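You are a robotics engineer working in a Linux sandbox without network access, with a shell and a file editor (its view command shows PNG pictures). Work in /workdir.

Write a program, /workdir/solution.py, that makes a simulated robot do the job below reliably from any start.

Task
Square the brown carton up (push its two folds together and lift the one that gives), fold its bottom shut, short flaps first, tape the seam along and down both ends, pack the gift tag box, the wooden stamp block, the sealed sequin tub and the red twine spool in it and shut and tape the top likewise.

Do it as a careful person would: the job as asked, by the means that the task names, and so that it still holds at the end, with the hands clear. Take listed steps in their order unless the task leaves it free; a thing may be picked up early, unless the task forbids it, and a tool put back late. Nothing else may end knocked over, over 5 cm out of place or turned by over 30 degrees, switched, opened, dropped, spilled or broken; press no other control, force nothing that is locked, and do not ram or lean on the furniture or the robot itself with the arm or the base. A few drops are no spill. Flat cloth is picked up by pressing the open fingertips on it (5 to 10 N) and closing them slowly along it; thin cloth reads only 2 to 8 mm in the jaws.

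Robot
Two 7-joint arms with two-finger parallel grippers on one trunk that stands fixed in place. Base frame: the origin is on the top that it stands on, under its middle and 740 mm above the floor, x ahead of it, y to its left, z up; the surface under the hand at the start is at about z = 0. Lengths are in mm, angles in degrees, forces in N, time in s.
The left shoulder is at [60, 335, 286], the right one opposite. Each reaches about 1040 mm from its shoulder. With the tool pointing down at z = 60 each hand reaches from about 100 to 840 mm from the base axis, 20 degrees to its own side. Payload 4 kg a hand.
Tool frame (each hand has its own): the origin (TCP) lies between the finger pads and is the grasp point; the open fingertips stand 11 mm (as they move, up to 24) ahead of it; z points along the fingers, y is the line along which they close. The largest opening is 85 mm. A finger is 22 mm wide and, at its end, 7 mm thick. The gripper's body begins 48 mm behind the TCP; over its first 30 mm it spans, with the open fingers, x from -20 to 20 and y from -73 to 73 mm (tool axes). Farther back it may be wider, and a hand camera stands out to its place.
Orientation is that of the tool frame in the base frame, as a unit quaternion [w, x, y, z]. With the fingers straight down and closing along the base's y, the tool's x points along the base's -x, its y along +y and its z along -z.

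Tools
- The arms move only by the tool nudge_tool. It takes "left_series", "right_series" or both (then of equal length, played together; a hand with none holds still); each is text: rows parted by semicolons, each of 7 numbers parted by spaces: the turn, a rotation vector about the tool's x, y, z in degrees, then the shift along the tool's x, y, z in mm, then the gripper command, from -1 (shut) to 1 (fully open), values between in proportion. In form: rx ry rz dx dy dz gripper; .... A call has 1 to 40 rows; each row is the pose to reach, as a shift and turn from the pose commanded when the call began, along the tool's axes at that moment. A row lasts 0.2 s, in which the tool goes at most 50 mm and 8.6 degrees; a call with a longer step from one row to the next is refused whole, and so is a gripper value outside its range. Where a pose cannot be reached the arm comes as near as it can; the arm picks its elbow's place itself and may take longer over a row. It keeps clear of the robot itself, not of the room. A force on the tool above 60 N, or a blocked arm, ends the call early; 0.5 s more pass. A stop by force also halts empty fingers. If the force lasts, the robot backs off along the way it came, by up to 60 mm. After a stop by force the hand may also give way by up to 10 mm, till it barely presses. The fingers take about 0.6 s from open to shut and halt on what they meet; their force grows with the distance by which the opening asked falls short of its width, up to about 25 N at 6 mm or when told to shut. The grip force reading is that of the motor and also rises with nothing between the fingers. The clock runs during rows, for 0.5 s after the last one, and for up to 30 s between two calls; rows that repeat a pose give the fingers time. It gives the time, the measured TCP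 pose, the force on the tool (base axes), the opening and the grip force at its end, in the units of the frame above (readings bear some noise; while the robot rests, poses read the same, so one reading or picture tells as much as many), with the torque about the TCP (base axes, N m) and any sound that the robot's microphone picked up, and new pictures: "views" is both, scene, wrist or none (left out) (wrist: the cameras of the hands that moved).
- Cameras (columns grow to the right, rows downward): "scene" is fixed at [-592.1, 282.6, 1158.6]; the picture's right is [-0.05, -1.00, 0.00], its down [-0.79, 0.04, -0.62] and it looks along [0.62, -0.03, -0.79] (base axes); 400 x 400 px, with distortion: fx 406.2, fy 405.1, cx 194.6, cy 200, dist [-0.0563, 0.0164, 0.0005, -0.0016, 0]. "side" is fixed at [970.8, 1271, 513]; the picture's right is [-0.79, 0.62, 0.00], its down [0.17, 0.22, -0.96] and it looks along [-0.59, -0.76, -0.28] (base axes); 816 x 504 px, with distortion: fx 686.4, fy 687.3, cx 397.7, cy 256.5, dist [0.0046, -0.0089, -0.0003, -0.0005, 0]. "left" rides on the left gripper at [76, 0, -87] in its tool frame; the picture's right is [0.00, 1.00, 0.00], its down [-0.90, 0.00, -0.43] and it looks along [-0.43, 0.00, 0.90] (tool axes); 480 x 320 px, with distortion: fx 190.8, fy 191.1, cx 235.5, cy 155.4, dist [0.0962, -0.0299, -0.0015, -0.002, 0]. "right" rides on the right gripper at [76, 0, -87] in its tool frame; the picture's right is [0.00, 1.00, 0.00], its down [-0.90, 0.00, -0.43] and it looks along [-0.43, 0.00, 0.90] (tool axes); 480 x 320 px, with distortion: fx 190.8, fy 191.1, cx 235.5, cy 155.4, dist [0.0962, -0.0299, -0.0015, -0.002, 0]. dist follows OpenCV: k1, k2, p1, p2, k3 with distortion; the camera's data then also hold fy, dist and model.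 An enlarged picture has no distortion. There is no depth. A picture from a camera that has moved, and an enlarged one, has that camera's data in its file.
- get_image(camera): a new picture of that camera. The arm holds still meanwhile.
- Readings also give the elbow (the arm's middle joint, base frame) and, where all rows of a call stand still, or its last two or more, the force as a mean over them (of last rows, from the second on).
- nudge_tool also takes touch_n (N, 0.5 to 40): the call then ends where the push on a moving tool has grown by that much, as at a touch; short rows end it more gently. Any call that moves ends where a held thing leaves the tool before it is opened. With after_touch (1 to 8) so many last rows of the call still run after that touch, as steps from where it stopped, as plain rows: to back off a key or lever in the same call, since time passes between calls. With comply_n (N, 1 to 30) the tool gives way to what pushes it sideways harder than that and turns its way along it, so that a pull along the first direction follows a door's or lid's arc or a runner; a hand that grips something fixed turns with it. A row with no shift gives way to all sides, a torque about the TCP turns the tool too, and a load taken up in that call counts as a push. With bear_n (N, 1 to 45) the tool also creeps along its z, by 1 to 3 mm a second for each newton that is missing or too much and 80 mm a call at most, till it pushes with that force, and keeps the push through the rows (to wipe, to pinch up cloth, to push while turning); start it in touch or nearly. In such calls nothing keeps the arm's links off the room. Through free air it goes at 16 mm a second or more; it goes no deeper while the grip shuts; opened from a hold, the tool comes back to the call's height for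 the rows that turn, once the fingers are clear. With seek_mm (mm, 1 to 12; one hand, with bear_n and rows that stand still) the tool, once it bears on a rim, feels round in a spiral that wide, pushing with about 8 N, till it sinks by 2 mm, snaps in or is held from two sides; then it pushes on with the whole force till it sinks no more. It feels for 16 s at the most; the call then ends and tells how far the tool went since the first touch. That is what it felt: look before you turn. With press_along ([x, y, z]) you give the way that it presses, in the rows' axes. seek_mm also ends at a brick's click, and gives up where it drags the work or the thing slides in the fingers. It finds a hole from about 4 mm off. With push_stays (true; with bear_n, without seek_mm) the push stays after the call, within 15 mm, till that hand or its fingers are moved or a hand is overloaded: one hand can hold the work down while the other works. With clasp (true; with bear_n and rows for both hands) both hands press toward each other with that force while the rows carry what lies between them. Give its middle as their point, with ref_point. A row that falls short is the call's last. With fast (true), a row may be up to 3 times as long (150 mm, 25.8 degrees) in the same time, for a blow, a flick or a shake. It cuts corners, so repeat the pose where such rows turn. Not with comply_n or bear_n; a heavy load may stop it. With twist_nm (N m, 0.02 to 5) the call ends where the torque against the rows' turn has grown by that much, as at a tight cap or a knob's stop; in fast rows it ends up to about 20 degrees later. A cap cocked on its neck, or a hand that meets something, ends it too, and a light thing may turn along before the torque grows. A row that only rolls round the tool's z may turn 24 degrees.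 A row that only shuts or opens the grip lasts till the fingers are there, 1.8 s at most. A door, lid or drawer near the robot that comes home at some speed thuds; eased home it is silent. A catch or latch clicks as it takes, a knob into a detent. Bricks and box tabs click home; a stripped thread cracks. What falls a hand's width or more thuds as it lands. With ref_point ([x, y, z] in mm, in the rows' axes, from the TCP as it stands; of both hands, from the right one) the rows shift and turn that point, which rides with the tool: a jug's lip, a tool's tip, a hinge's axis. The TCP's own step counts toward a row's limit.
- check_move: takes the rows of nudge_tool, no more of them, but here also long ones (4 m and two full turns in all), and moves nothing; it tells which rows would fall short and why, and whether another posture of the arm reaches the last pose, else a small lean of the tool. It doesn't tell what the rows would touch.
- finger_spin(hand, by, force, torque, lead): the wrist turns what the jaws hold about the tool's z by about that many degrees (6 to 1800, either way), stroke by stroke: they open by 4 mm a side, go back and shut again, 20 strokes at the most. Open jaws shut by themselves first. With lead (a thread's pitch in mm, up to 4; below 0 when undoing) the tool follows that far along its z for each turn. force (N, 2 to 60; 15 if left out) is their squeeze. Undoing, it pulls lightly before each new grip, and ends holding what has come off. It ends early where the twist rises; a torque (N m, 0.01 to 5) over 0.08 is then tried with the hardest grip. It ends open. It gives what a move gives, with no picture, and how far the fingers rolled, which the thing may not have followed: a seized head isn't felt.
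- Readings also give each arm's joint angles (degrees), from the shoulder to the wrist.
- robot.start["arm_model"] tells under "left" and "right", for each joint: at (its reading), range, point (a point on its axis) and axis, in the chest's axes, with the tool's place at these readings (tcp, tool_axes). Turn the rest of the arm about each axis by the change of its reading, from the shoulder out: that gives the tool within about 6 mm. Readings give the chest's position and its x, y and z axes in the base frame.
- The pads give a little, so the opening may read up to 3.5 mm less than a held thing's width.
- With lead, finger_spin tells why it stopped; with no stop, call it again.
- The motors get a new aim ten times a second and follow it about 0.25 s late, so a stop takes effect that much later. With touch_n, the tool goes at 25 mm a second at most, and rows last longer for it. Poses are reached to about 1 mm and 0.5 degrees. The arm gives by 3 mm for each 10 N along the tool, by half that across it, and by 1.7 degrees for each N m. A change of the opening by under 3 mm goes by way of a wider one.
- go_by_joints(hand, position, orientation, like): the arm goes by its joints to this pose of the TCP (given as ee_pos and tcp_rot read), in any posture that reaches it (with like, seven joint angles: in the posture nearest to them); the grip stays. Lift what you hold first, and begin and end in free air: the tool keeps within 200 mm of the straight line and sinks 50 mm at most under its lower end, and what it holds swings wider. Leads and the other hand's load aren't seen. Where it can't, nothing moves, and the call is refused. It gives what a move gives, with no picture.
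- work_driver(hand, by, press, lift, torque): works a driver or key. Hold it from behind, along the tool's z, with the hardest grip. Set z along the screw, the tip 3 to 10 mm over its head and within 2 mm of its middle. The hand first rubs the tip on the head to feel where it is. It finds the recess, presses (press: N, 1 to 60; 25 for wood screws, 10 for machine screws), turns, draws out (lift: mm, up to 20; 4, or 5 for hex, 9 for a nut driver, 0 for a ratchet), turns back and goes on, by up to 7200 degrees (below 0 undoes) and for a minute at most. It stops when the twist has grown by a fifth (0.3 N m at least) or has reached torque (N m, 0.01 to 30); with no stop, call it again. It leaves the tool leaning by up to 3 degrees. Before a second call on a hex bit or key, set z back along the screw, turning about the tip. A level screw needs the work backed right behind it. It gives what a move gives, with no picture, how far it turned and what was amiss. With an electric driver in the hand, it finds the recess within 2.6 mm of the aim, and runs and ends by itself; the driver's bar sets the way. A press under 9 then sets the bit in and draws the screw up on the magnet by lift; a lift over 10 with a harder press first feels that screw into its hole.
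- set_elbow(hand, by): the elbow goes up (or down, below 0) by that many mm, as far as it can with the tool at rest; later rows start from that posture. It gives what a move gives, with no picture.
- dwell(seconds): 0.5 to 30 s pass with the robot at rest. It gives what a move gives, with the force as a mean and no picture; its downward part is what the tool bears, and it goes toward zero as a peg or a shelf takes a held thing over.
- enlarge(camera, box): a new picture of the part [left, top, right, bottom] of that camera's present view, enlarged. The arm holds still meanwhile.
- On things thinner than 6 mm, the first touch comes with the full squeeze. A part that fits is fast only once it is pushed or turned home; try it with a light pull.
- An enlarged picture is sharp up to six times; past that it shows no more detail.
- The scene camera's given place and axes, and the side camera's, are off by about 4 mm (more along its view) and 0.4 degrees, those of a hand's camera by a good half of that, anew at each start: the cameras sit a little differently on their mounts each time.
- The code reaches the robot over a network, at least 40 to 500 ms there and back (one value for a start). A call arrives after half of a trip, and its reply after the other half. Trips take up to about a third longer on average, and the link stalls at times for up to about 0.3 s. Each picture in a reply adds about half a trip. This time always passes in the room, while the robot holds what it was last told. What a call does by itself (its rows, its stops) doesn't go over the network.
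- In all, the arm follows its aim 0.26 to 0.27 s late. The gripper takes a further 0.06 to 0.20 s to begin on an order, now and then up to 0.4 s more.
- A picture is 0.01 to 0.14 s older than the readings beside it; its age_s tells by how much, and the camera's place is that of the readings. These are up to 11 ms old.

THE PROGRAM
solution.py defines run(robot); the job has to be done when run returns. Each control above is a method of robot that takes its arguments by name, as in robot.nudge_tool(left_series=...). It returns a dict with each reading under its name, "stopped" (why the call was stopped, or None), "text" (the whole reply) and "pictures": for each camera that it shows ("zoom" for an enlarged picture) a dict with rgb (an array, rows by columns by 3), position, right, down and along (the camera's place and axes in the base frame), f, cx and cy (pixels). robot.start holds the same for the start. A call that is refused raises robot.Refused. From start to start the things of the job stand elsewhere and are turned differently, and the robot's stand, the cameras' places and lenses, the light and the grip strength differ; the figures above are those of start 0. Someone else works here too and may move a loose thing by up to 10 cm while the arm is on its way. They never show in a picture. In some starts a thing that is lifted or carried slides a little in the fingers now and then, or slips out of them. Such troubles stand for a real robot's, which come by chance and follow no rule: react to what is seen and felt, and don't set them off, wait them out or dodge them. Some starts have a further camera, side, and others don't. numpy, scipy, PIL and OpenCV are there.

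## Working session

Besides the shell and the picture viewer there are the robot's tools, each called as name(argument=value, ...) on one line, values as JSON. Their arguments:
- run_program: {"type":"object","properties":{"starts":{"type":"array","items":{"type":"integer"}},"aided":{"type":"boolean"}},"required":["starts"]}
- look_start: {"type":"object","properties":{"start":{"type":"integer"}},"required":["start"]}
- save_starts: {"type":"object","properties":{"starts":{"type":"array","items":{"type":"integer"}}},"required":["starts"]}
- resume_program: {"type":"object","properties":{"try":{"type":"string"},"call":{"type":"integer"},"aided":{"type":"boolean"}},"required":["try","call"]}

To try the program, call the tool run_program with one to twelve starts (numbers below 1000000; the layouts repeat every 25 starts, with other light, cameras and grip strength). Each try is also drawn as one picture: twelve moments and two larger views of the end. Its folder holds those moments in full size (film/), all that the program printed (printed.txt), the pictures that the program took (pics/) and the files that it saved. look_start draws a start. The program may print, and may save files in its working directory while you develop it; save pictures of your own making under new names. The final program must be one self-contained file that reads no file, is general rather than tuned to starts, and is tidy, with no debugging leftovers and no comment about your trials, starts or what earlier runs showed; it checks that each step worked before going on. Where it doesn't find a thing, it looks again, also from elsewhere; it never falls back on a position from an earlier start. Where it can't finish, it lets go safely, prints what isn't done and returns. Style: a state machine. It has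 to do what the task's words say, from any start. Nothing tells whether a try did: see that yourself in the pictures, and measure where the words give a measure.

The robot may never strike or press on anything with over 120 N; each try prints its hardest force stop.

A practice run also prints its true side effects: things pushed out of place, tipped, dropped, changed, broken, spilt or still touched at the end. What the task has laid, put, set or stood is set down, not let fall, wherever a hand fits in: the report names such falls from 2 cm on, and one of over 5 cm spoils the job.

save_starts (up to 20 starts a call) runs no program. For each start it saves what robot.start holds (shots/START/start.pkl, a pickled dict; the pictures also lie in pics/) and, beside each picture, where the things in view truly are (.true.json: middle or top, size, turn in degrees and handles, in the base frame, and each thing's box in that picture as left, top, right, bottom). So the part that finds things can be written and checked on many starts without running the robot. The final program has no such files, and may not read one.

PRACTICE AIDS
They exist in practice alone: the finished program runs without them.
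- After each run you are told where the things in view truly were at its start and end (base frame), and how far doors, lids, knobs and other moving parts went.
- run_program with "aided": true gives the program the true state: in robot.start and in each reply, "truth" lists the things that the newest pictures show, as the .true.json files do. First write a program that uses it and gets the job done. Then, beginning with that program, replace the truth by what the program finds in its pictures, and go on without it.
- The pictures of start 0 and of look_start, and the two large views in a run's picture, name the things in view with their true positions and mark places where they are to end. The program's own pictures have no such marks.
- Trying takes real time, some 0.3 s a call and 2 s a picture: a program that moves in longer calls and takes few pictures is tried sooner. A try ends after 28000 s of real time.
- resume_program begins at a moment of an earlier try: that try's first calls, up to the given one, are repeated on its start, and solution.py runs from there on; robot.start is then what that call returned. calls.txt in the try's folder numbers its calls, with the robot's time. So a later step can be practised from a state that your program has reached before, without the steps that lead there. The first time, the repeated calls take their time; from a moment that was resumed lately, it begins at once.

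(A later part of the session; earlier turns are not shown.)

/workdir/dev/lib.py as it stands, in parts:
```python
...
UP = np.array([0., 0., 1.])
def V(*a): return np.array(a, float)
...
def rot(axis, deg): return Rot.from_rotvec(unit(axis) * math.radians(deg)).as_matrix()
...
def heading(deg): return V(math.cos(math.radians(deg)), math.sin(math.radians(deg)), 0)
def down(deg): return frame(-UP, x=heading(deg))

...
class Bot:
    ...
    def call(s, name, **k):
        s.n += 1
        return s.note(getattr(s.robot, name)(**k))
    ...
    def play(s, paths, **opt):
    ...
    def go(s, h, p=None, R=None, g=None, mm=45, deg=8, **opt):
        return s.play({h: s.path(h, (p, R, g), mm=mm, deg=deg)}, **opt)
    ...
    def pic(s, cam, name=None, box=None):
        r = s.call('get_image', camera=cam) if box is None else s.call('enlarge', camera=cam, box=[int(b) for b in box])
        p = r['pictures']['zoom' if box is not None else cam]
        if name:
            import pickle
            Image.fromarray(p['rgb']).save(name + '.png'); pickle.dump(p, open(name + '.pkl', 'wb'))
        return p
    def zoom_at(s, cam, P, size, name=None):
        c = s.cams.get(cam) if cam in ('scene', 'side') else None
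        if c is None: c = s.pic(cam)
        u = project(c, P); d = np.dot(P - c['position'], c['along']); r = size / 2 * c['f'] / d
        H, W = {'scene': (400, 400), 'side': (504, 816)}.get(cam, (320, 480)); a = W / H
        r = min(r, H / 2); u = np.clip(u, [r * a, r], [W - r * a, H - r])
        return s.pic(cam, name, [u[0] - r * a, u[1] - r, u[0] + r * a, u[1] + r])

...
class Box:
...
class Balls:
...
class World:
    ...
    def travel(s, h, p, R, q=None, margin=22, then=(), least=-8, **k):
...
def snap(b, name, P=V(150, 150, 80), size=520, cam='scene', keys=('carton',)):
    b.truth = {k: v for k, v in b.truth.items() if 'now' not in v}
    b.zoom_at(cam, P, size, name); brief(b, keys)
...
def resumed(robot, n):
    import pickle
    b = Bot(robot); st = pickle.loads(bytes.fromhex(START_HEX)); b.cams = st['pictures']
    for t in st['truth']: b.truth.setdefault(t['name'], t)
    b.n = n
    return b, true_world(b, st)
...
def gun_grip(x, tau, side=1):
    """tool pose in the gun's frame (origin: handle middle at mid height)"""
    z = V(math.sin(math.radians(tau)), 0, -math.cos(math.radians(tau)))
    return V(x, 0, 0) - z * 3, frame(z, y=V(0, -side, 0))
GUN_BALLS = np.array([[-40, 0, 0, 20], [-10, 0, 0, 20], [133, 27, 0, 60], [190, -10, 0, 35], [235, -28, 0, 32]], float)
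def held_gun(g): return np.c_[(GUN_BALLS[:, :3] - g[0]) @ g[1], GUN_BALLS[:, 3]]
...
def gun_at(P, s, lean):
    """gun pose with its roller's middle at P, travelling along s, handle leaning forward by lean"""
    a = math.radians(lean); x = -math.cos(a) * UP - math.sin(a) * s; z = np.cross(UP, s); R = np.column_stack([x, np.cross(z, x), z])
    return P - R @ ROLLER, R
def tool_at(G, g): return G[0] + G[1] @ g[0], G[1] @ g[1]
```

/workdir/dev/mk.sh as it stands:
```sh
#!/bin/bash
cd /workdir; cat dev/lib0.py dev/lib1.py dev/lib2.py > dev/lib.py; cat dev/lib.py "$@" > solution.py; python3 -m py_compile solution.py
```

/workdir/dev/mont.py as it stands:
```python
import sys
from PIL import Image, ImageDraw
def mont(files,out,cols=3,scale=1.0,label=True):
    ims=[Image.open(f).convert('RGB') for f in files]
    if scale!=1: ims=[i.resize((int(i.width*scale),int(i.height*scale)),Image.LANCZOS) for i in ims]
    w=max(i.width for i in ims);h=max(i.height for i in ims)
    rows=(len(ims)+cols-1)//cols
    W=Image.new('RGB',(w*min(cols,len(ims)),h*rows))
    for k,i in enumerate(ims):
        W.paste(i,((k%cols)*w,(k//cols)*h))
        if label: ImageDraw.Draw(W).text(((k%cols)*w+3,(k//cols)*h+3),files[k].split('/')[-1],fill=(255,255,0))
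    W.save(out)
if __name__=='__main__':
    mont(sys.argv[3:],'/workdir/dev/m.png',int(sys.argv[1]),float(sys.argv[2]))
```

```bash
cd /workdir && cat > dev/e3.py <<'E'
def run(robot):
    b,w=resumed(robot,65); L,R_=b.L,b.R; L.g=1; R_.g=0
    w.loose['box']=[Box(V(270,290,80),[115,128,80],rot(UP,-133),'box')]
    G=V(-213,-23,29),rot(UP,-45); g=gun_grip(45,50,1); p,R=tool_at(G,g)
    w.loose['gun']=[Balls(G[0]+GUN_BALLS[:,:3]@G[1].T,GUN_BALLS[:,3],'gun')]
    b.go(L,g=.2)
    w.travel(L,p+UP*120,R,then=[(p,R),(p+UP*150,R)],skip=('table','gun'))
    b.go(L,p+UP*30); b.go(L,p,mm=15,touch_n=8); b.pic('left','g0')
    b.play({L:[(L.p,L.R,-1)]*2}); b.go(L,L.p+UP*80,mm=10); b.call('dwell',seconds=2); print(L.F,b.last['left_ft_torque'],L.gf,L.width)
    b.pic('left','g1'); print(b.truth.get('teal tape gun'))
    b.zoom_at('scene',V(-120,-100,80),500,'g2'); print(b.truth.get('teal tape gun'))
    b.call('dwell',seconds=10);b.zoom_at('scene',V(-120,-100,80),500,'g3'); print(b.truth.get('teal tape gun'))
E
dev/mk.sh dev/hex_start.py dev/e3.py; tail -1 runs/025_start13/calls.txt
```

```text
64 107.4 s enlarge
```

resume_program(try="025_start13", call=65, aided=true)

```text
refused: call: 1 to 64 in that try
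```

resume_program(try="025_start13", call=64, aided=true)

```text
start 13: the program ran to its end; ended at 135 s after 12 calls; force stops 0; side effects: tape gun is still touched; picture: runs/026_start13/film.png
truly, at the start (base frame, mm): brown carton middle [113.0, 198.0, 2.0], turned -135.0 degrees; gift tag box middle [307.0, 579.0, 20.0], turned 48.0 degrees; brown carton inside top [82.0, 230.0, 79.0], turned -135.0 degrees; wooden stamp block middle [396.0, 427.0, 16.0], turned 41.0 degrees; sealed sequin tub middle [458.0, 497.0, 29.0], turned 45.0 degrees; red twine spool middle [375.0, 526.0, 34.0], turned -135.0 degrees; carton leaflet middle [325.0, -14.0, 133.0], turned -135.0 degrees; order tray middle [371.0, 515.0, 5.0], turned 45.0 degrees
truly, at the end (base frame, mm): brown carton middle [275.0, 294.0, 2.0], turned -133.0 degrees; gift tag box middle [322.0, 586.0, 20.0], turned 54.0 degrees; wooden stamp block middle [422.0, 440.0, 16.0], turned 45.0 degrees; sealed sequin tub middle [478.0, 515.0, 29.0], turned 49.0 degrees; red twine spool middle [394.0, 538.0, 34.0], turned -130.0 degrees; teal tape gun middle [-134.0, -78.0, 109.0], turned -45.0 degrees; brown carton right wall middle [192.0, 206.0, 78.0], turned to 83.0 degrees (shut 90.0, open 0.0); brown carton right top flap middle [254.0, 148.0, 78.0], turned to -0.0 degrees (shut 90.0, open 0.0); brown carton right bottom flap middle [130.0, 264.0, 78.0], turned to 0.1 degrees (shut 90.0, open 0.0); brown carton back wall middle [262.0, 281.0, 154.0], turned to 97.0 degrees (shut 90.0, open 0.0); brown carton back top flap middle [327.0, 220.0, 154.0], turned to 0.4 degrees (shut 90.0, open 0.0); brown carton back bottom flap middle [197.0, 342.0, 154.0], turned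 to 0.0 degrees (shut 90.0, open 0.0); carton leaflet middle [325.0, -14.0, 133.0], turned -135.0 degrees; brown carton front top flap middle [340.0, 234.0, 2.0], turned to 0.1 degrees (shut 90.0, open 0.0); brown carton front bottom flap middle [210.0, 355.0, 2.0], turned to 0.2 degrees (shut 90.0, open 0.0); brown carton left wall middle [345.0, 369.0, 78.0], turned to 83.0 degrees (shut 90.0, open 0.0)
truly, parts that move: brown carton left wall turns from 90 (shut) to 0 (open) degrees: 83 at the start, 83 to 83 on the way, 83 at the end; brown carton left top flap turns from 90 (shut) to 0 (open) degrees: 0 at the start, 0 to 0 on the way, 0 at the end; brown carton left bottom flap turns from 90 (shut) to 0 (open) degrees: 0 at the start, 0 to 0 on the way, 0 at the end; brown carton right wall turns from 90 (shut) to 0 (open) degrees: 83 at the start, 83 to 83 on the way, 83 at the end; brown carton right top flap turns from 90 (shut) to 0 (open) degrees: -0 at the start, -0 to -0 on the way, -0 at the end; brown carton right bottom flap turns from 90 (shut) to 0 (open) degrees: 0.1 at the start, 0.1 to 0.1 on the way, 0.1 at the end; brown carton back wall turns from 90 (shut) to 0 (open) degrees: 97 at the start, 97 to 97 on the way, 97 at the end; brown carton front top flap turns from 90 (shut) to 0 (open) degrees: 0.1 at the start, 0.1 to 0.1 on the way, 0.1 at the end
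#66 t109 l [-215.   -10.   229.6] err 0.1/0.0 F [ 0.5 -1.4 -1. ] w 51.2 q [ -8 -58 -79  93 -58  98 -28]  
posture left [ 10. -94. -71. 101. -56.  72. -44.] score 41 41 bracket ball 32 joint room 29
#67 t112 travelled left [-182.6  -53.5  150.3] [ 10. -94. -71. 101. -56.  72. -44.] margin 6 score 41
#68 t113 l [-182.8  -53.8   60.6] err 0.7/0.2 F [-0.4  1.1 -0.1] w 51.2 q [  11 -102  -78  102  -63   69  -50]  
#69 t115 l [-183.4  -53.4   31.3] err 0.7/0.3 F [-0.7  0.3  3.7] w 51.2 q [  12 -104  -81  101  -65   68  -52]  
#71 t117 l [-183.1  -53.5   31.3] err 0.6/0.6 F [-1.   1.1  3.4] w 22.0 q [  12 -104  -81  101  -65   68  -51]  
#72 t120 l [-182.4  -53.6  111.1] err 0.6/0.2 F [ 0.2  0.3 -3. ] w 22.0 q [ 11 -97 -75 102 -58  70 -46]  
[ 0.3 -1.3 -4.5] [0.15, 0.31, -0.03] 40.6 22.0
{'name': 'teal tape gun', 'centre': [-134.0, -78.0, 109.0], 'size': [307.0, 125.0, 58.0], 'yaw': -45.0, 'tilt': 1, 'foot_top_z': [77.0, 141.0], 'handles': [[-212.0, -24.0, 107.0]]}
{'name': 'teal tape gun', 'centre': [-134.0, -78.0, 109.0], 'size': [307.0, 125.0, 58.0], 'yaw': -45.0, 'tilt': 1, 'foot_top_z': [77.0, 141.0], 'handles': [[-212.0, -24.0, 107.0]]}
{'name': 'teal tape gun', 'centre': [-134.0, -78.0, 109.0], 'size': [307.0, 125.0, 58.0], 'yaw': -45.0, 'tilt': 1, 'foot_top_z': [77.0, 141.0], 'handles': [[-212.0, -24.0, 107.0]]}
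```

```bash
cd /workdir && python3 dev/mont.py 3 1.3 runs/026_start13/g0.png runs/026_start13/g1.png runs/026_start13/g2.png; tail -1 runs/026_start13/calls.txt
```

```text
76 134.4 s enlarge
```

View /workdir/dev/m.png

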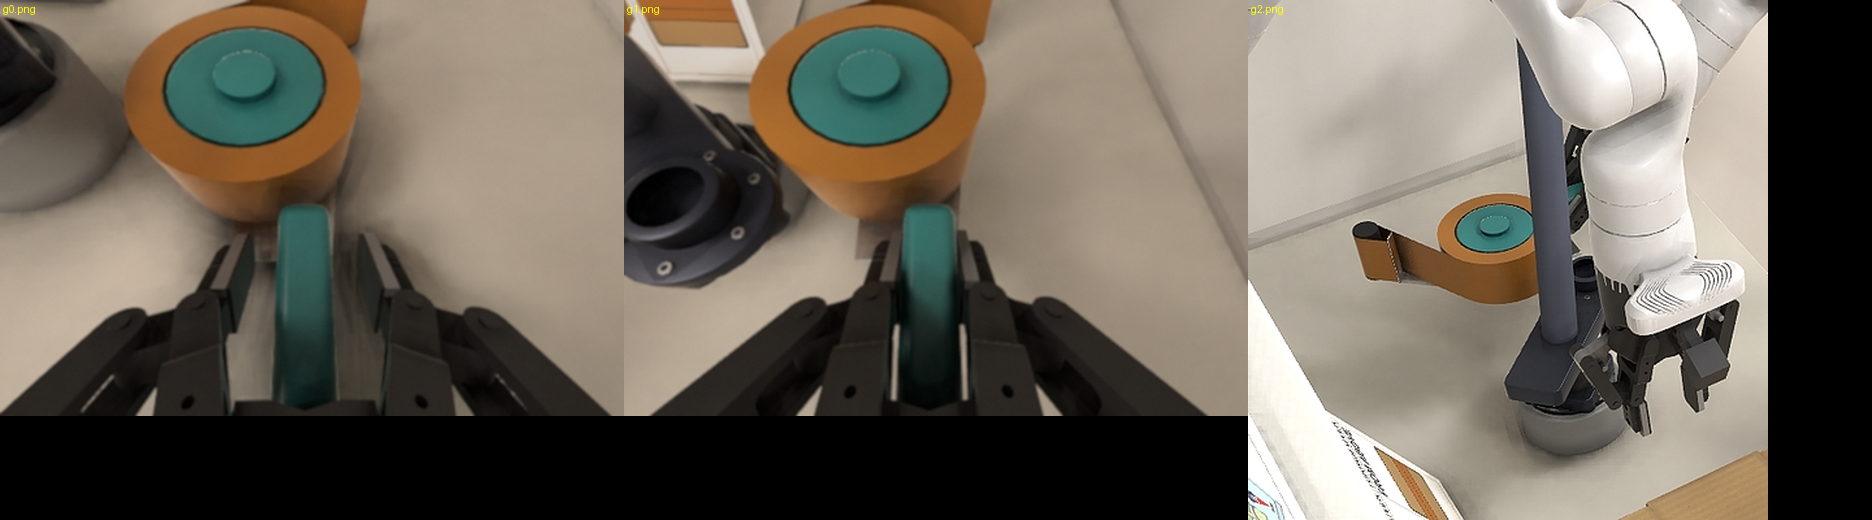

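```bash
cd /workdir && cat > dev/e3.py <<'E'
def run(robot):
    b,w=resumed(robot,76); L,R_=b.L,b.R; L.g=-1; R_.g=0
    w.loose['box']=[Box(V(270,290,80),[115,128,80],rot(UP,-133),'box')]
    g=gun_grip(45,50,1); w.held['left']=held_gun(g)
    s=heading(227); C=V(262,281,156)
    T=lambda a,z,l: tool_at(gun_at(C+s*a+UP*z,s,l),g)
    w.travel(R_,V(60,-130,330),down(100))
    b.go(L,L.p+heading(135)*230+UP*40,mm=30)
    w.travel(L,*T(-100,60,10),then=[T(-100,12,10),T(0,12,0),T(100,12,0)],skip=('table','box'),margin=30)
    P=V(262,281,220)
    b.zoom_at('scene',P,500,'g0'); print(b.truth.get('teal tape gun'))
    b.go(L,*T(-100,25,10)); b.go(L,*T(-100,0,10),touch_n=5); b.zoom_at('side',P,400,'g1')
    z=(L.p-T(-100,0,10)[0])[2]; print('z',z)
    for a in (-80,-50,0):
        b.go(L,*T(a,z-1,10),mm=8); print(L.T); snap(b,'s%d'%a,P-UP*40,350)
    b.zoom_at('side',P,400,'g2'); print([t for n,t in b.truth.items() if 'tape' in n])
E
dev/mk.sh dev/hex_start.py dev/e3.py
```

```text
(no output)
```

resume_program(try="026_start13", call=76, aided=true)

```text
start 13: the program ran to its end; ended at 181 s after 24 calls; force stops 0; side effects: tape gun is still touched; picture: runs/027_start13/film.png
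truly, at the start (base frame, mm): brown carton middle [113.0, 198.0, 2.0], turned -135.0 degrees; gift tag box middle [307.0, 579.0, 20.0], turned 48.0 degrees; brown carton inside top [82.0, 230.0, 79.0], turned -135.0 degrees; wooden stamp block middle [396.0, 427.0, 16.0], turned 41.0 degrees; sealed sequin tub middle [458.0, 497.0, 29.0], turned 45.0 degrees; red twine spool middle [375.0, 526.0, 34.0], turned -135.0 degrees; carton leaflet middle [325.0, -14.0, 133.0], turned -135.0 degrees; order tray middle [371.0, 515.0, 5.0], turned 45.0 degrees
truly, at the end (base frame, mm): brown carton middle [275.0, 294.0, 2.0], turned -133.0 degrees; gift tag box middle [322.0, 586.0, 20.0], turned 54.0 degrees; wooden stamp block middle [422.0, 440.0, 16.0], turned 45.0 degrees; sealed sequin tub middle [478.0, 515.0, 29.0], turned 49.0 degrees; red twine spool middle [394.0, 538.0, 34.0], turned -130.0 degrees; teal tape gun middle [279.0, 300.0, 305.0], turned 42.0 degrees; brown carton back wall middle [233.0, 250.0, 143.0], turned to 113.8 degrees (shut 90.0, open 0.0); brown carton back top flap middle [298.0, 189.0, 142.0], turned to 0.4 degrees (shut 90.0, open 0.0); brown carton back bottom flap middle [169.0, 310.0, 143.0], turned to 0.0 degrees (shut 90.0, open 0.0); brown carton left wall middle [330.0, 354.0, 73.0], turned to 66.2 degrees (shut 90.0, open 0.0); brown carton right wall middle [178.0, 190.0, 72.0], turned to 66.2 degrees (shut 90.0, open 0.0); brown carton left top flap middle [392.0, 296.0, 73.0], turned to 0.0 degrees (shut 90.0, open 0.0); brown carton left bottom flap middle [268.0, 412.0, 73.0], turned to 0.0 degrees (shut 90.0, open 0.0); brown carton right top flap middle [240.0, 132.0, 71.0], turned to -0.0 degrees (shut 90.0, open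 0.0); brown carton right bottom flap middle [116.0, 248.0, 71.0], turned to 0.1 degrees (shut 90.0, open 0.0); brown carton front top flap middle [340.0, 234.0, 2.0], turned to 0.1 degrees (shut 90.0, open 0.0)
truly, parts that move: brown carton right wall turns from 90 (shut) to 0 (open) degrees: 83 at the start, 66.2 to 83 on the way, 66.2 at the end; brown carton right top flap turns from 90 (shut) to 0 (open) degrees: -0 at the start, -0 to -0 on the way, -0 at the end; brown carton right bottom flap turns from 90 (shut) to 0 (open) degrees: 0.1 at the start, 0.1 to 0.1 on the way, 0.1 at the end; brown carton back wall turns from 90 (shut) to 0 (open) degrees: 97 at the start, 97 to 113.8 on the way, 113.8 at the end; brown carton back top flap turns from 90 (shut) to 0 (open) degrees: 0.4 at the start, 0.4 to 0.4 on the way, 0.4 at the end; brown carton back bottom flap turns from 90 (shut) to 0 (open) degrees: 0 at the start, 0 to 0 on the way, 0 at the end; brown carton front top flap turns from 90 (shut) to 0 (open) degrees: 0.1 at the start, 0.1 to 0.1 on the way, 0.1 at the end; brown carton front bottom flap turns from 90 (shut) to 0 (open) degrees: 0.2 at the start, 0.2 to 0.2 on the way, 0.2 at the end
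posture right [  20.   46. -134.  114.   32.  100.  -58.] score 46 46 wall ball 9 joint room 17
#83 t152 travelled right [  60.2 -129.8  329.5] [-162.  -48.   42.  116.   30.  102.  -60.] margin 22 score 48
#84 t155 l [-346.   110.1  151.9] err 2.0/0.2 F [ 0.4 -0.3 -4.2] w 22.5 q [ 24 -94 -69  76 -48  99 -72]  
posture left [ 50.  16.  41.  85.  20. 111.  34.] score 22 58 own ball 38 joint room 6
   wanted [ 33. -93. -56.  79. -24.  95. -42.] got [ 38. -75. -86.  78.  -0.  89. -66.]
   wanted [ 42. -92. -44.  82.   1.  91. -12.] got [ 52. -72. -77.  82.  26.  98. -42.]
#89 t170 travelled left [330.1 352.2 413.8] [ 50.  16.  40.  86.  20. 111.  33.] margin 27 score 22
{'name': 'teal tape gun', 'centre': [347.0, 372.0, 366.0], 'size': [307.0, 125.0, 58.0], 'yaw': 40.0, 'tilt': 89, 'foot_top_z': [204.0, 529.0], 'handles': [[323.0, 349.0, 455.0]]}
#91 t171 l [330.2 352.3 379.3] err 0.7/0.2 F [ 0.6 -0.1 -2.5] w 22.2 q [ 49  17  39  91  19 106  31]  
#92 t173 l [331.1 351.5 352.8] err 1.4/0.3 F [-0.1 -0.2 -4.5] w 22.2 q [ 49  18  38  94  18 101  30]  
z 0.0
#94 t175 l [317.3 336.8 352.8] err 0.5/0.3 F [ 0.3  0.  -3.3] w 22.2 q [ 51  17  38  95  17 102  26]  
[-0.1  0.1 -0. ]
    brown carton [275, 294, 2] yaw -133 tilt 0, left wall=68.5, right wall=68.5
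#96 t177 l [296.7 315.4 353. ] err 0.2/0.3 F [ 0.  -0.5 -4. ] w 22.2 q [ 55  15  36  97  15 104  22]  
[-0.1  0.1  0. ]
    brown carton [275, 294, 2] yaw -133 tilt 0, left wall=66.5, right wall=66.5
#98 t180 l [262.9 278.7 353.3] err 0.5/0.3 F [ 1.  -0.8 -4.7] w 22.2 q [ 62  14  36  99  12 106  14]  
[-0.1  0.1  0. ]
    brown carton [275, 294, 2] yaw -133 tilt 0, left wall=66.2, right wall=66.2
[{'name': 'teal tape gun', 'centre': [279.0, 300.0, 305.0], 'size': [307.0, 125.0, 58.0], 'yaw': 42.0, 'tilt': 89, 'foot_top_z': [143.0, 468.0], 'handles': [[255.0, 276.0, 394.0]]}]
```

```bash
cd /workdir && python3 dev/mont.py 3 1.2 runs/027_start13/s-80.png runs/027_start13/s-50.png runs/027_start13/s0.png runs/027_start13/g2.png; tail -1 runs/027_start13/calls.txt
```

```text
100 180.8 s enlarge
```

View /workdir/dev/m.png

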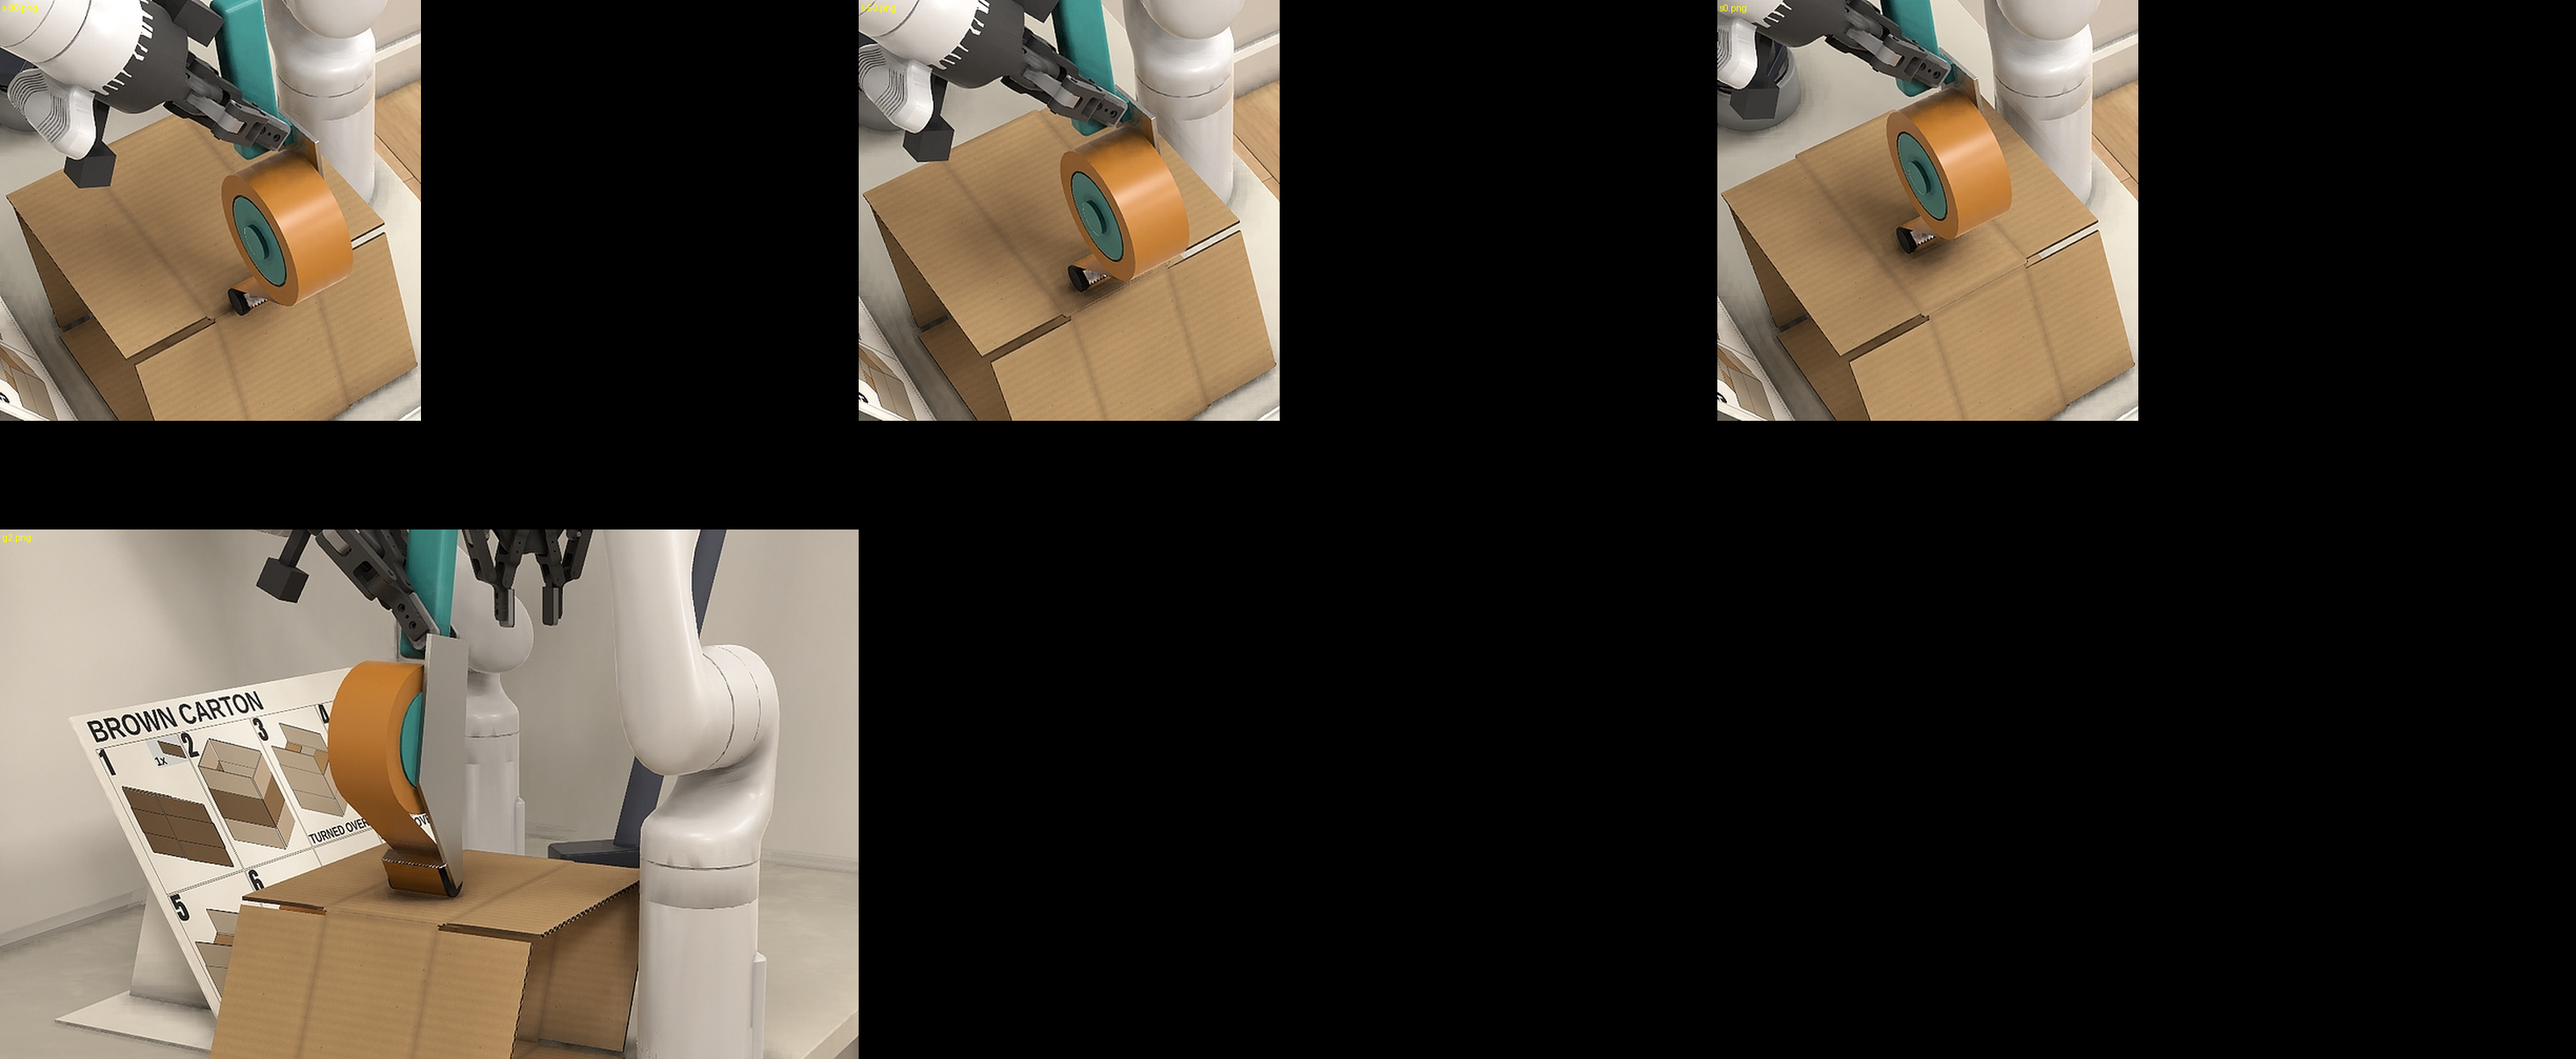

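```bash
cd /workdir && cat > dev/e3.py <<'E'
def run(robot):
    b,w=resumed(robot,100); L,R_=b.L,b.R; L.g=-1; R_.g=0
    g=gun_grip(45,50,1)
    s=heading(227); C=V(275,294,0)
    T=lambda a,z,l: tool_at(gun_at(C+s*a+UP*z,s,l),g)
    b.go(L,*T(60,110,0),mm=15); b.go(L,*T(50,35,-10),mm=15)
    b.go(L,*T(50,10,-10),touch_n=8)
    z=(L.p-T(50,0,-10)[0])[2]; print('z',z)
    P=C+s*90+UP*30
    for a in (60,80,120):
        b.go(L,*T(a,z-2,-10),mm=6); print(L.T); b.zoom_at('side',P,250,'s%d'%a)
    snap(b,'g2',P,350); print([t for n,t in b.truth.items() if 'tape' in n])
E
dev/mk.sh dev/hex_start.py dev/e3.py
```

```text
(no output)
```

resume_program(try="027_start13", call=100, aided=true)

```text
start 13: the program ran to its end; ended at 194 s after 10 calls; force stops 0; side effects: tape gun is still touched; picture: runs/028_start13/film.png
truly, at the start (base frame, mm): brown carton middle [113.0, 198.0, 2.0], turned -135.0 degrees; gift tag box middle [307.0, 579.0, 20.0], turned 48.0 degrees; brown carton inside top [82.0, 230.0, 79.0], turned -135.0 degrees; wooden stamp block middle [396.0, 427.0, 16.0], turned 41.0 degrees; sealed sequin tub middle [458.0, 497.0, 29.0], turned 45.0 degrees; red twine spool middle [375.0, 526.0, 34.0], turned -135.0 degrees; carton leaflet middle [325.0, -14.0, 133.0], turned -135.0 degrees; order tray middle [371.0, 515.0, 5.0], turned 45.0 degrees
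truly, at the end (base frame, mm): brown carton middle [275.0, 294.0, 6.0], turned -133.0 degrees; gift tag box middle [322.0, 586.0, 20.0], turned 54.0 degrees; brown carton inside top [240.0, 322.0, 82.0], turned -133.0 degrees; wooden stamp block middle [422.0, 440.0, 16.0], turned 45.0 degrees; sealed sequin tub middle [478.0, 515.0, 29.0], turned 49.0 degrees; red twine spool middle [394.0, 538.0, 34.0], turned -130.0 degrees; teal tape gun middle [244.0, 260.0, 155.0], turned -129.0 degrees; brown carton left wall middle [298.0, 320.0, 13.0], turned to 2.0 degrees (shut 90.0, open 0.0); brown carton back wall middle [172.0, 184.0, 9.0], turned to 178.0 degrees (shut 90.0, open 0.0); brown carton front top flap middle [340.0, 233.0, 6.0], turned to 0.1 degrees (shut 90.0, open 0.0); brown carton front bottom flap middle [210.0, 355.0, 6.0], turned to 0.2 degrees (shut 90.0, open 0.0); brown carton left top flap middle [361.0, 262.0, 13.0], turned to 0.0 degrees (shut 90.0, open 0.0); brown carton left bottom flap middle [236.0, 377.0, 13.0], turned to 0.0 degrees (shut 90.0, open 0.0); brown carton back top flap middle [237.0, 124.0, 9.0], turned to 0.4 degrees (shut 90.0, open 0.0); brown carton back bottom flap middle [107.0, 245.0, 9.0], turned to 0.0 degrees (shut 90.0, open 0.0); brown carton right wall middle [148.0, 159.0, 2.0], turned to 2.0 degrees (shut 90.0, open 0.0)
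truly, parts that move: brown carton right wall turns from 90 (shut) to 0 (open) degrees: 83 at the start, 2 to 83 on the way, 2 at the end; brown carton right top flap turns from 90 (shut) to 0 (open) degrees: -0 at the start, -0 to -0 on the way, -0 at the end; brown carton right bottom flap turns from 90 (shut) to 0 (open) degrees: 0.1 at the start, 0.1 to 0.1 on the way, 0.1 at the end; brown carton back wall turns from 90 (shut) to 0 (open) degrees: 97 at the start, 97 to 178 on the way, 178 at the end; brown carton back top flap turns from 90 (shut) to 0 (open) degrees: 0.4 at the start, 0.4 to 0.4 on the way, 0.4 at the end; brown carton back bottom flap turns from 90 (shut) to 0 (open) degrees: 0 at the start, 0 to 0 on the way, 0 at the end; brown carton front top flap turns from 90 (shut) to 0 (open) degrees: 0.1 at the start, 0.1 to 0.1 on the way, 0.1 at the end; brown carton front bottom flap turns from 90 (shut) to 0 (open) degrees: 0.2 at the start, 0.2 to 0.2 on the way, 0.2 at the end
#101 t183 l [258.1 272.6 304.8] err 0.6/0.3 F [ 0.4  0.3 -3.7] w 22.1 q [ 56  18  35 103   5 100  23]  
#102 t185 l [287.4 304.  221. ] err 0.9/0.4 F [-0.3 -0.1 -5.2] w 22.1 q [ 43  29  35 106   0  88  41]  
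#103 t187 l [287.1 304.4 208.7] err 12.1/0.5 F [ 0.2  0.  -2. ] w 22.1 q [ 42  30  34 107   0  86  41] stopped in row 1 (left hand): touch 
z 22.099274011446084
#104 t188 l [281.3 297.2 208.5] err 1.9/0.4 F [ 0.2 -0.4  3.3] w 22.1 q [ 43  30  34 108   0  86  40]  
[-0.3  0.5 -0. ]
#106 t190 l [267.8 281.7 208.7] err 2.4/0.4 F [0.5 1.3 6.6] w 22.1 q [ 45  29  33 109  -2  86  37]  
[-0.3  0.4 -0. ]
#108 t193 l [240.1 252.4 208.6] err 2.2/0.3 F [0.9 0.5 3.8] w 22.1 q [ 50  27  32 111  -4  86  32]  
[-0.2  0.3 -0. ]
    brown carton [275, 294, 6] yaw -133 tilt 2, left wall=2, right wall=2
[{'name': 'teal tape gun', 'centre': [244.0, 260.0, 155.0], 'size': [307.0, 125.0, 58.0], 'yaw': -129.0, 'tilt': 89, 'foot_top_z': [-8.0, 317.0], 'handles': [[243.0, 260.0, 250.0]]}]
```

```bash
cd /workdir && python3 dev/mont.py 2 0.9 runs/028_start13/s60.png runs/028_start13/s120.png runs/028_start13/g2.png
```

```text
(no output)
```

View /workdir/dev/m.png

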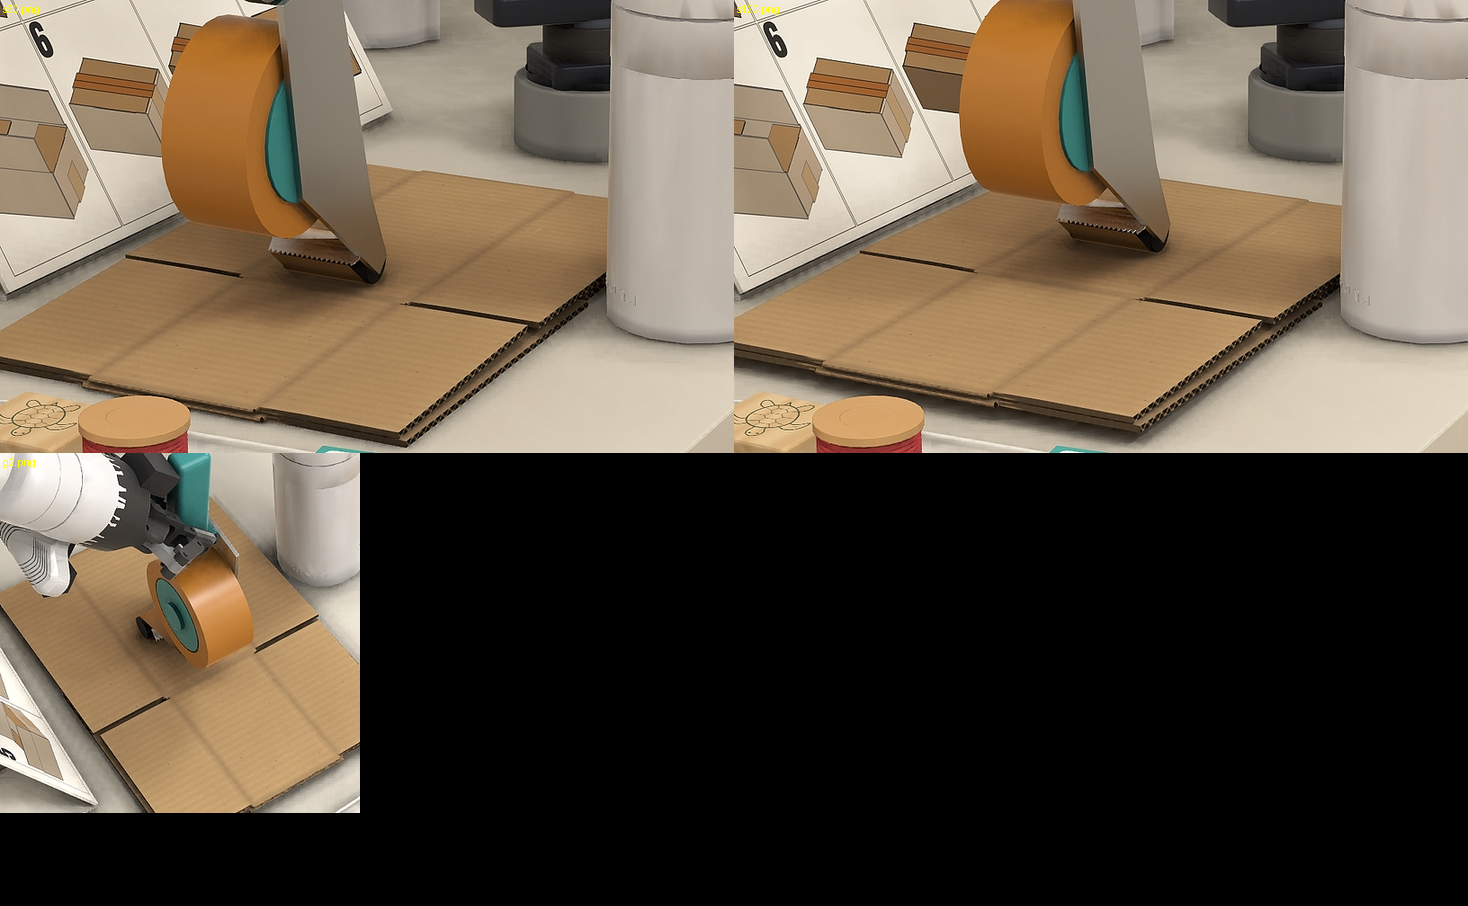

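```bash
cd /workdir && cat > dev/e3.py <<'E'
def run(robot):
    b,w=resumed(robot,110); L,R_=b.L,b.R; L.g=-1; R_.g=0
    g=gun_grip(45,50,1)
    s=heading(227); C=V(275,294,0)
    T=lambda a,z,l: tool_at(gun_at(C+s*a+UP*z,s,l),g)
    b.go(L,*T(90,45,-10),mm=15); b.zoom_at('side',C+s*80+UP*50,100,'a0')
    for l in (-25,-38):
        b.go(L,*T(90,30,l),mm=15,deg=4); b.go(L,*T(90,10,l),touch_n=8); z=(L.p-T(90,0,l)[0])[2]; print('z',z)
        b.go(L,*T(90,z-3,l)); b.call('dwell',seconds=2); b.zoom_at('side',C+s*80+UP*30,100,'a%d'%-l)
        b.go(L,*T(110,z-3,l),mm=5); b.go(L,*T(120,45,l),mm=8); b.zoom_at('side',C+s*100+UP*40,140,'b%d'%-l)
E
dev/mk.sh dev/hex_start.py dev/e3.py; tail -1 runs/028_start13/calls.txt
```

```text
110 194.0 s enlarge
```

resume_program(try="028_start13", call=110, aided=true)

```text
start 13: the program ran to its end; ended at 220 s after 18 calls; force stops 0; side effects: tape gun is still touched; picture: runs/029_start13/film.png
truly, at the start (base frame, mm): brown carton middle [113.0, 198.0, 2.0], turned -135.0 degrees; gift tag box middle [307.0, 579.0, 20.0], turned 48.0 degrees; brown carton inside top [82.0, 230.0, 79.0], turned -135.0 degrees; wooden stamp block middle [396.0, 427.0, 16.0], turned 41.0 degrees; sealed sequin tub middle [458.0, 497.0, 29.0], turned 45.0 degrees; red twine spool middle [375.0, 526.0, 34.0], turned -135.0 degrees; carton leaflet middle [325.0, -14.0, 133.0], turned -135.0 degrees; order tray middle [371.0, 515.0, 5.0], turned 45.0 degrees
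truly, at the end (base frame, mm): brown carton middle [275.0, 294.0, 2.0], turned -133.0 degrees; gift tag box middle [322.0, 586.0, 20.0], turned 54.0 degrees; brown carton inside top [242.0, 324.0, 79.0], turned -133.0 degrees; wooden stamp block middle [422.0, 440.0, 16.0], turned 45.0 degrees; sealed sequin tub middle [478.0, 515.0, 29.0], turned 49.0 degrees; red twine spool middle [394.0, 538.0, 34.0], turned -130.0 degrees; teal tape gun middle [281.0, 299.0, 126.0], turned -132.0 degrees; brown carton left wall middle [299.0, 321.0, 17.0], turned to 9.0 degrees (shut 90.0, open 0.0); brown carton left top flap middle [361.0, 263.0, 17.0], turned to 0.0 degrees (shut 90.0, open 0.0); brown carton left bottom flap middle [237.0, 378.0, 17.0], turned to 0.0 degrees (shut 90.0, open 0.0); brown carton front top flap middle [340.0, 234.0, 2.0], turned to 0.1 degrees (shut 90.0, open 0.0); brown carton front bottom flap middle [210.0, 355.0, 2.0], turned to 0.2 degrees (shut 90.0, open 0.0); brown carton back wall middle [174.0, 186.0, 29.0], turned to 171.0 degrees (shut 90.0, open 0.0); brown carton back top flap middle [239.0, 125.0, 29.0], turned to 0.4 degrees (shut 90.0, open 0.0); brown carton back bottom flap middle [109.0, 246.0, 29.0], turned to 0.0 degrees (shut 90.0, open 0.0); brown carton right wall middle [149.0, 159.0, 14.0], turned to 9.0 degrees (shut 90.0, open 0.0)
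truly, parts that move: brown carton back wall turns from 90 (shut) to 0 (open) degrees: 113.8 at the start, 113.8 to 178 on the way, 171 at the end; brown carton back top flap turns from 90 (shut) to 0 (open) degrees: 0.4 at the start, 0.4 to 0.4 on the way, 0.4 at the end; brown carton back bottom flap turns from 90 (shut) to 0 (open) degrees: 0 at the start, 0 to 0 on the way, 0 at the end; brown carton left wall turns from 90 (shut) to 0 (open) degrees: 66.2 at the start, 2 to 66.2 on the way, 9 at the end; brown carton right wall turns from 90 (shut) to 0 (open) degrees: 66.2 at the start, 2 to 66.2 on the way, 9 at the end; brown carton left top flap turns from 90 (shut) to 0 (open) degrees: 0 at the start, 0 to 0 on the way, 0 at the end; brown carton left bottom flap turns from 90 (shut) to 0 (open) degrees: 0 at the start, 0 to 0 on the way, 0 at the end; brown carton right top flap turns from 90 (shut) to 0 (open) degrees: -0 at the start, -0 to -0 on the way, -0 at the end
#111 t196 l [260.1 275.7 229. ] err 2.6/0.6 F [ 0.2  0.1 -3.6] w 22.1 q [ 47  26  33 108  -1  89  35]  
#113 t198 l [291.8 310.  191. ] err 2.2/0.7 F [-0.2  0.1 -5.4] w 22.1 q [ 31  36  31 104  -5  89  56]  
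#114 t200 l [292.5 309.2 184.6] err 11.6/0.5 F [ 0.4  0.1 -0.6] w 22.1 q [ 30  37  30 103  -5  89  57] stopped in row 1 (left hand): touch 
z 21.54618360732499
#115 t201 l [291.5 309.9 183.8] err 2.4/0.7 F [1.5 0.  4.4] w 22.3 q [ 30  37  30 103  -5  89  57]  
#118 t206 l [277.5 294.7 183.4] err 1.9/0.8 F [0.6 0.6 7.4] w 22.3 q [ 32  36  30 105  -6  88  55]  
#119 t208 l [270.5 287.6 206.9] err 1.4/0.9 F [ 0.7 -0.9 -3.4] w 22.3 q [ 35  33  30 106  -5  91  52]  
#121 t210 l [315.4 335.2 162.7] err 1.8/1.1 F [-0.6  0.9 -3.4] w 22.0 q [20 46 28 96 -6 94 69]  
#122 t212 l [314.5 335.  155.2] err 11.7/0.5 F [-0.1  0.1 -0.8] w 22.4 q [19 47 27 96 -7 94 70] stopped in row 1 (left hand): touch 
z 21.619799462894093
#123 t213 l [315.2 333.5 154.3] err 2.2/0.8 F [ 1.9 -0.1  4.1] w 22.4 q [19 48 26 95 -7 94 70]  
#126 t218 l [300.7 318.8 153.9] err 1.8/0.9 F [1.1 1.6 4.2] w 22.4 q [21 47 26 98 -8 92 68]  
#127 t220 l [294.1 310.6 178.1] err 1.4/1.5 F [ 0.   0.5 -3.3] w 22.4 q [23 42 26 99 -7 94 66]
```

```bash
cd /workdir && python3 dev/mont.py 2 0.9 runs/029_start13/a0.png runs/029_start13/a25.png runs/029_start13/a38.png runs/029_start13/b38.png
```

```text
(no output)
```

View /workdir/dev/m.png

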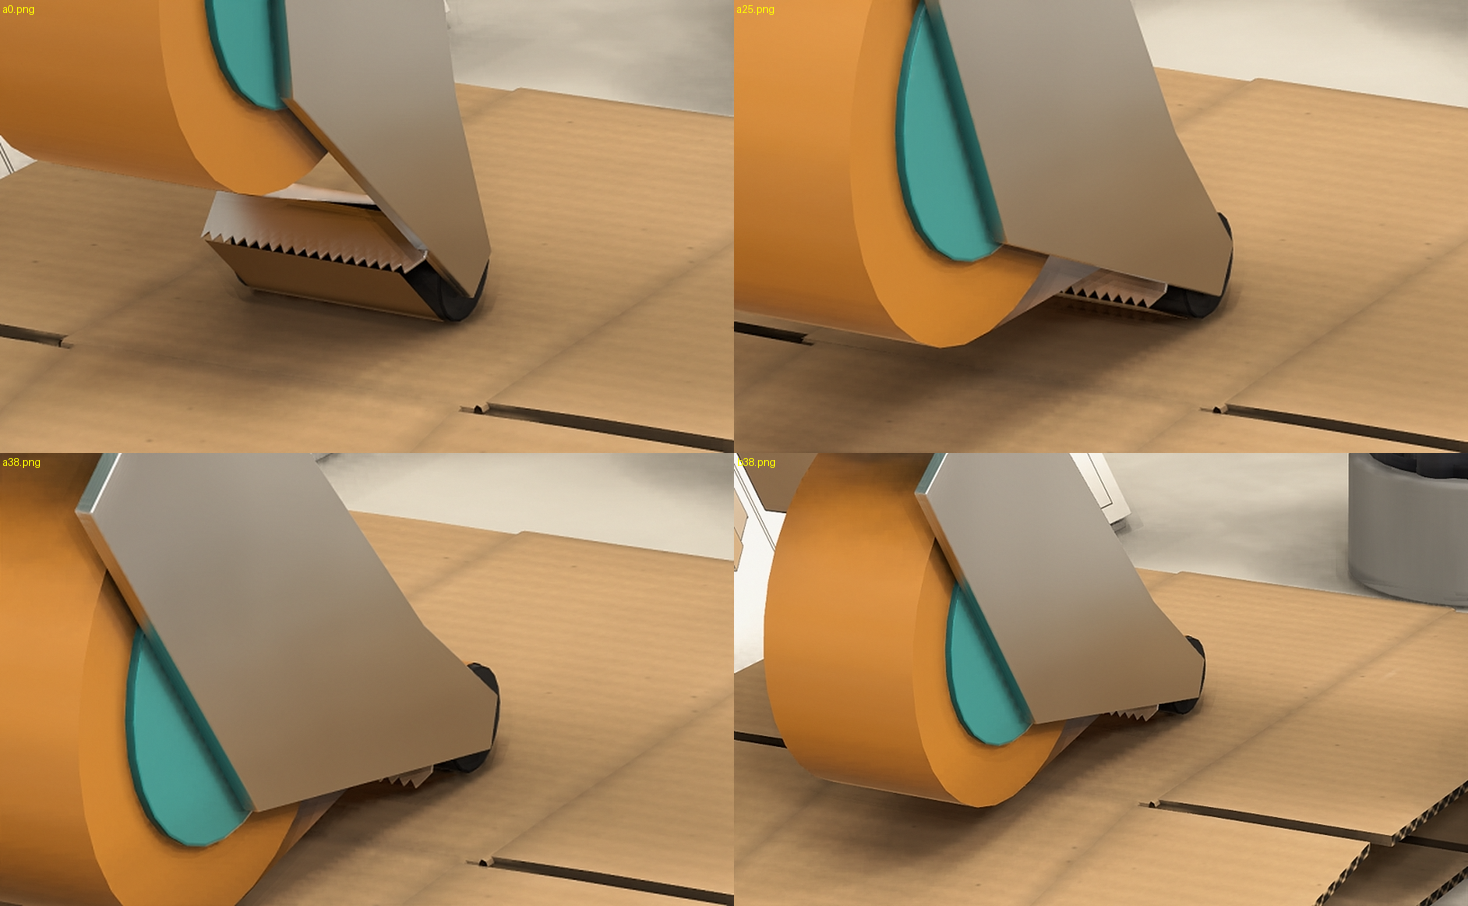

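```bash
cd /workdir && cat > dev/e3.py <<'E'
def run(robot):
    b,w=resumed(robot,110); L,R_=b.L,b.R; L.g=-1; R_.g=0
    g=gun_grip(45,50,1)
    s=heading(227); C=V(275,294,0); ey=heading(-43)
    for k,(a0,y,l,dz) in enumerate(((-60,0,0,6),(50,100,0,6),(-60,0,35,4))):
        T=lambda a,z,l: tool_at(gun_at(C+s*a+ey*y+UP*z,s,l),g)
        b.go(L,L.p+UP*30); b.go(L,*T(a0,45,l),mm=25); b.go(L,*T(a0,10,l),touch_n=10); z=(L.p-T(a0,0,l)[0])[2]; print('z',z)
        b.go(L,*T(a0,z-dz,l)); b.call('dwell',seconds=1)
        b.go(L,*T(a0+50,z-dz,l),mm=5); b.zoom_at('side',C+s*(a0+30)+ey*y+UP*30,140,'a%d'%k)
E
dev/mk.sh dev/hex_start.py dev/e3.py
```

```text
(no output)
```

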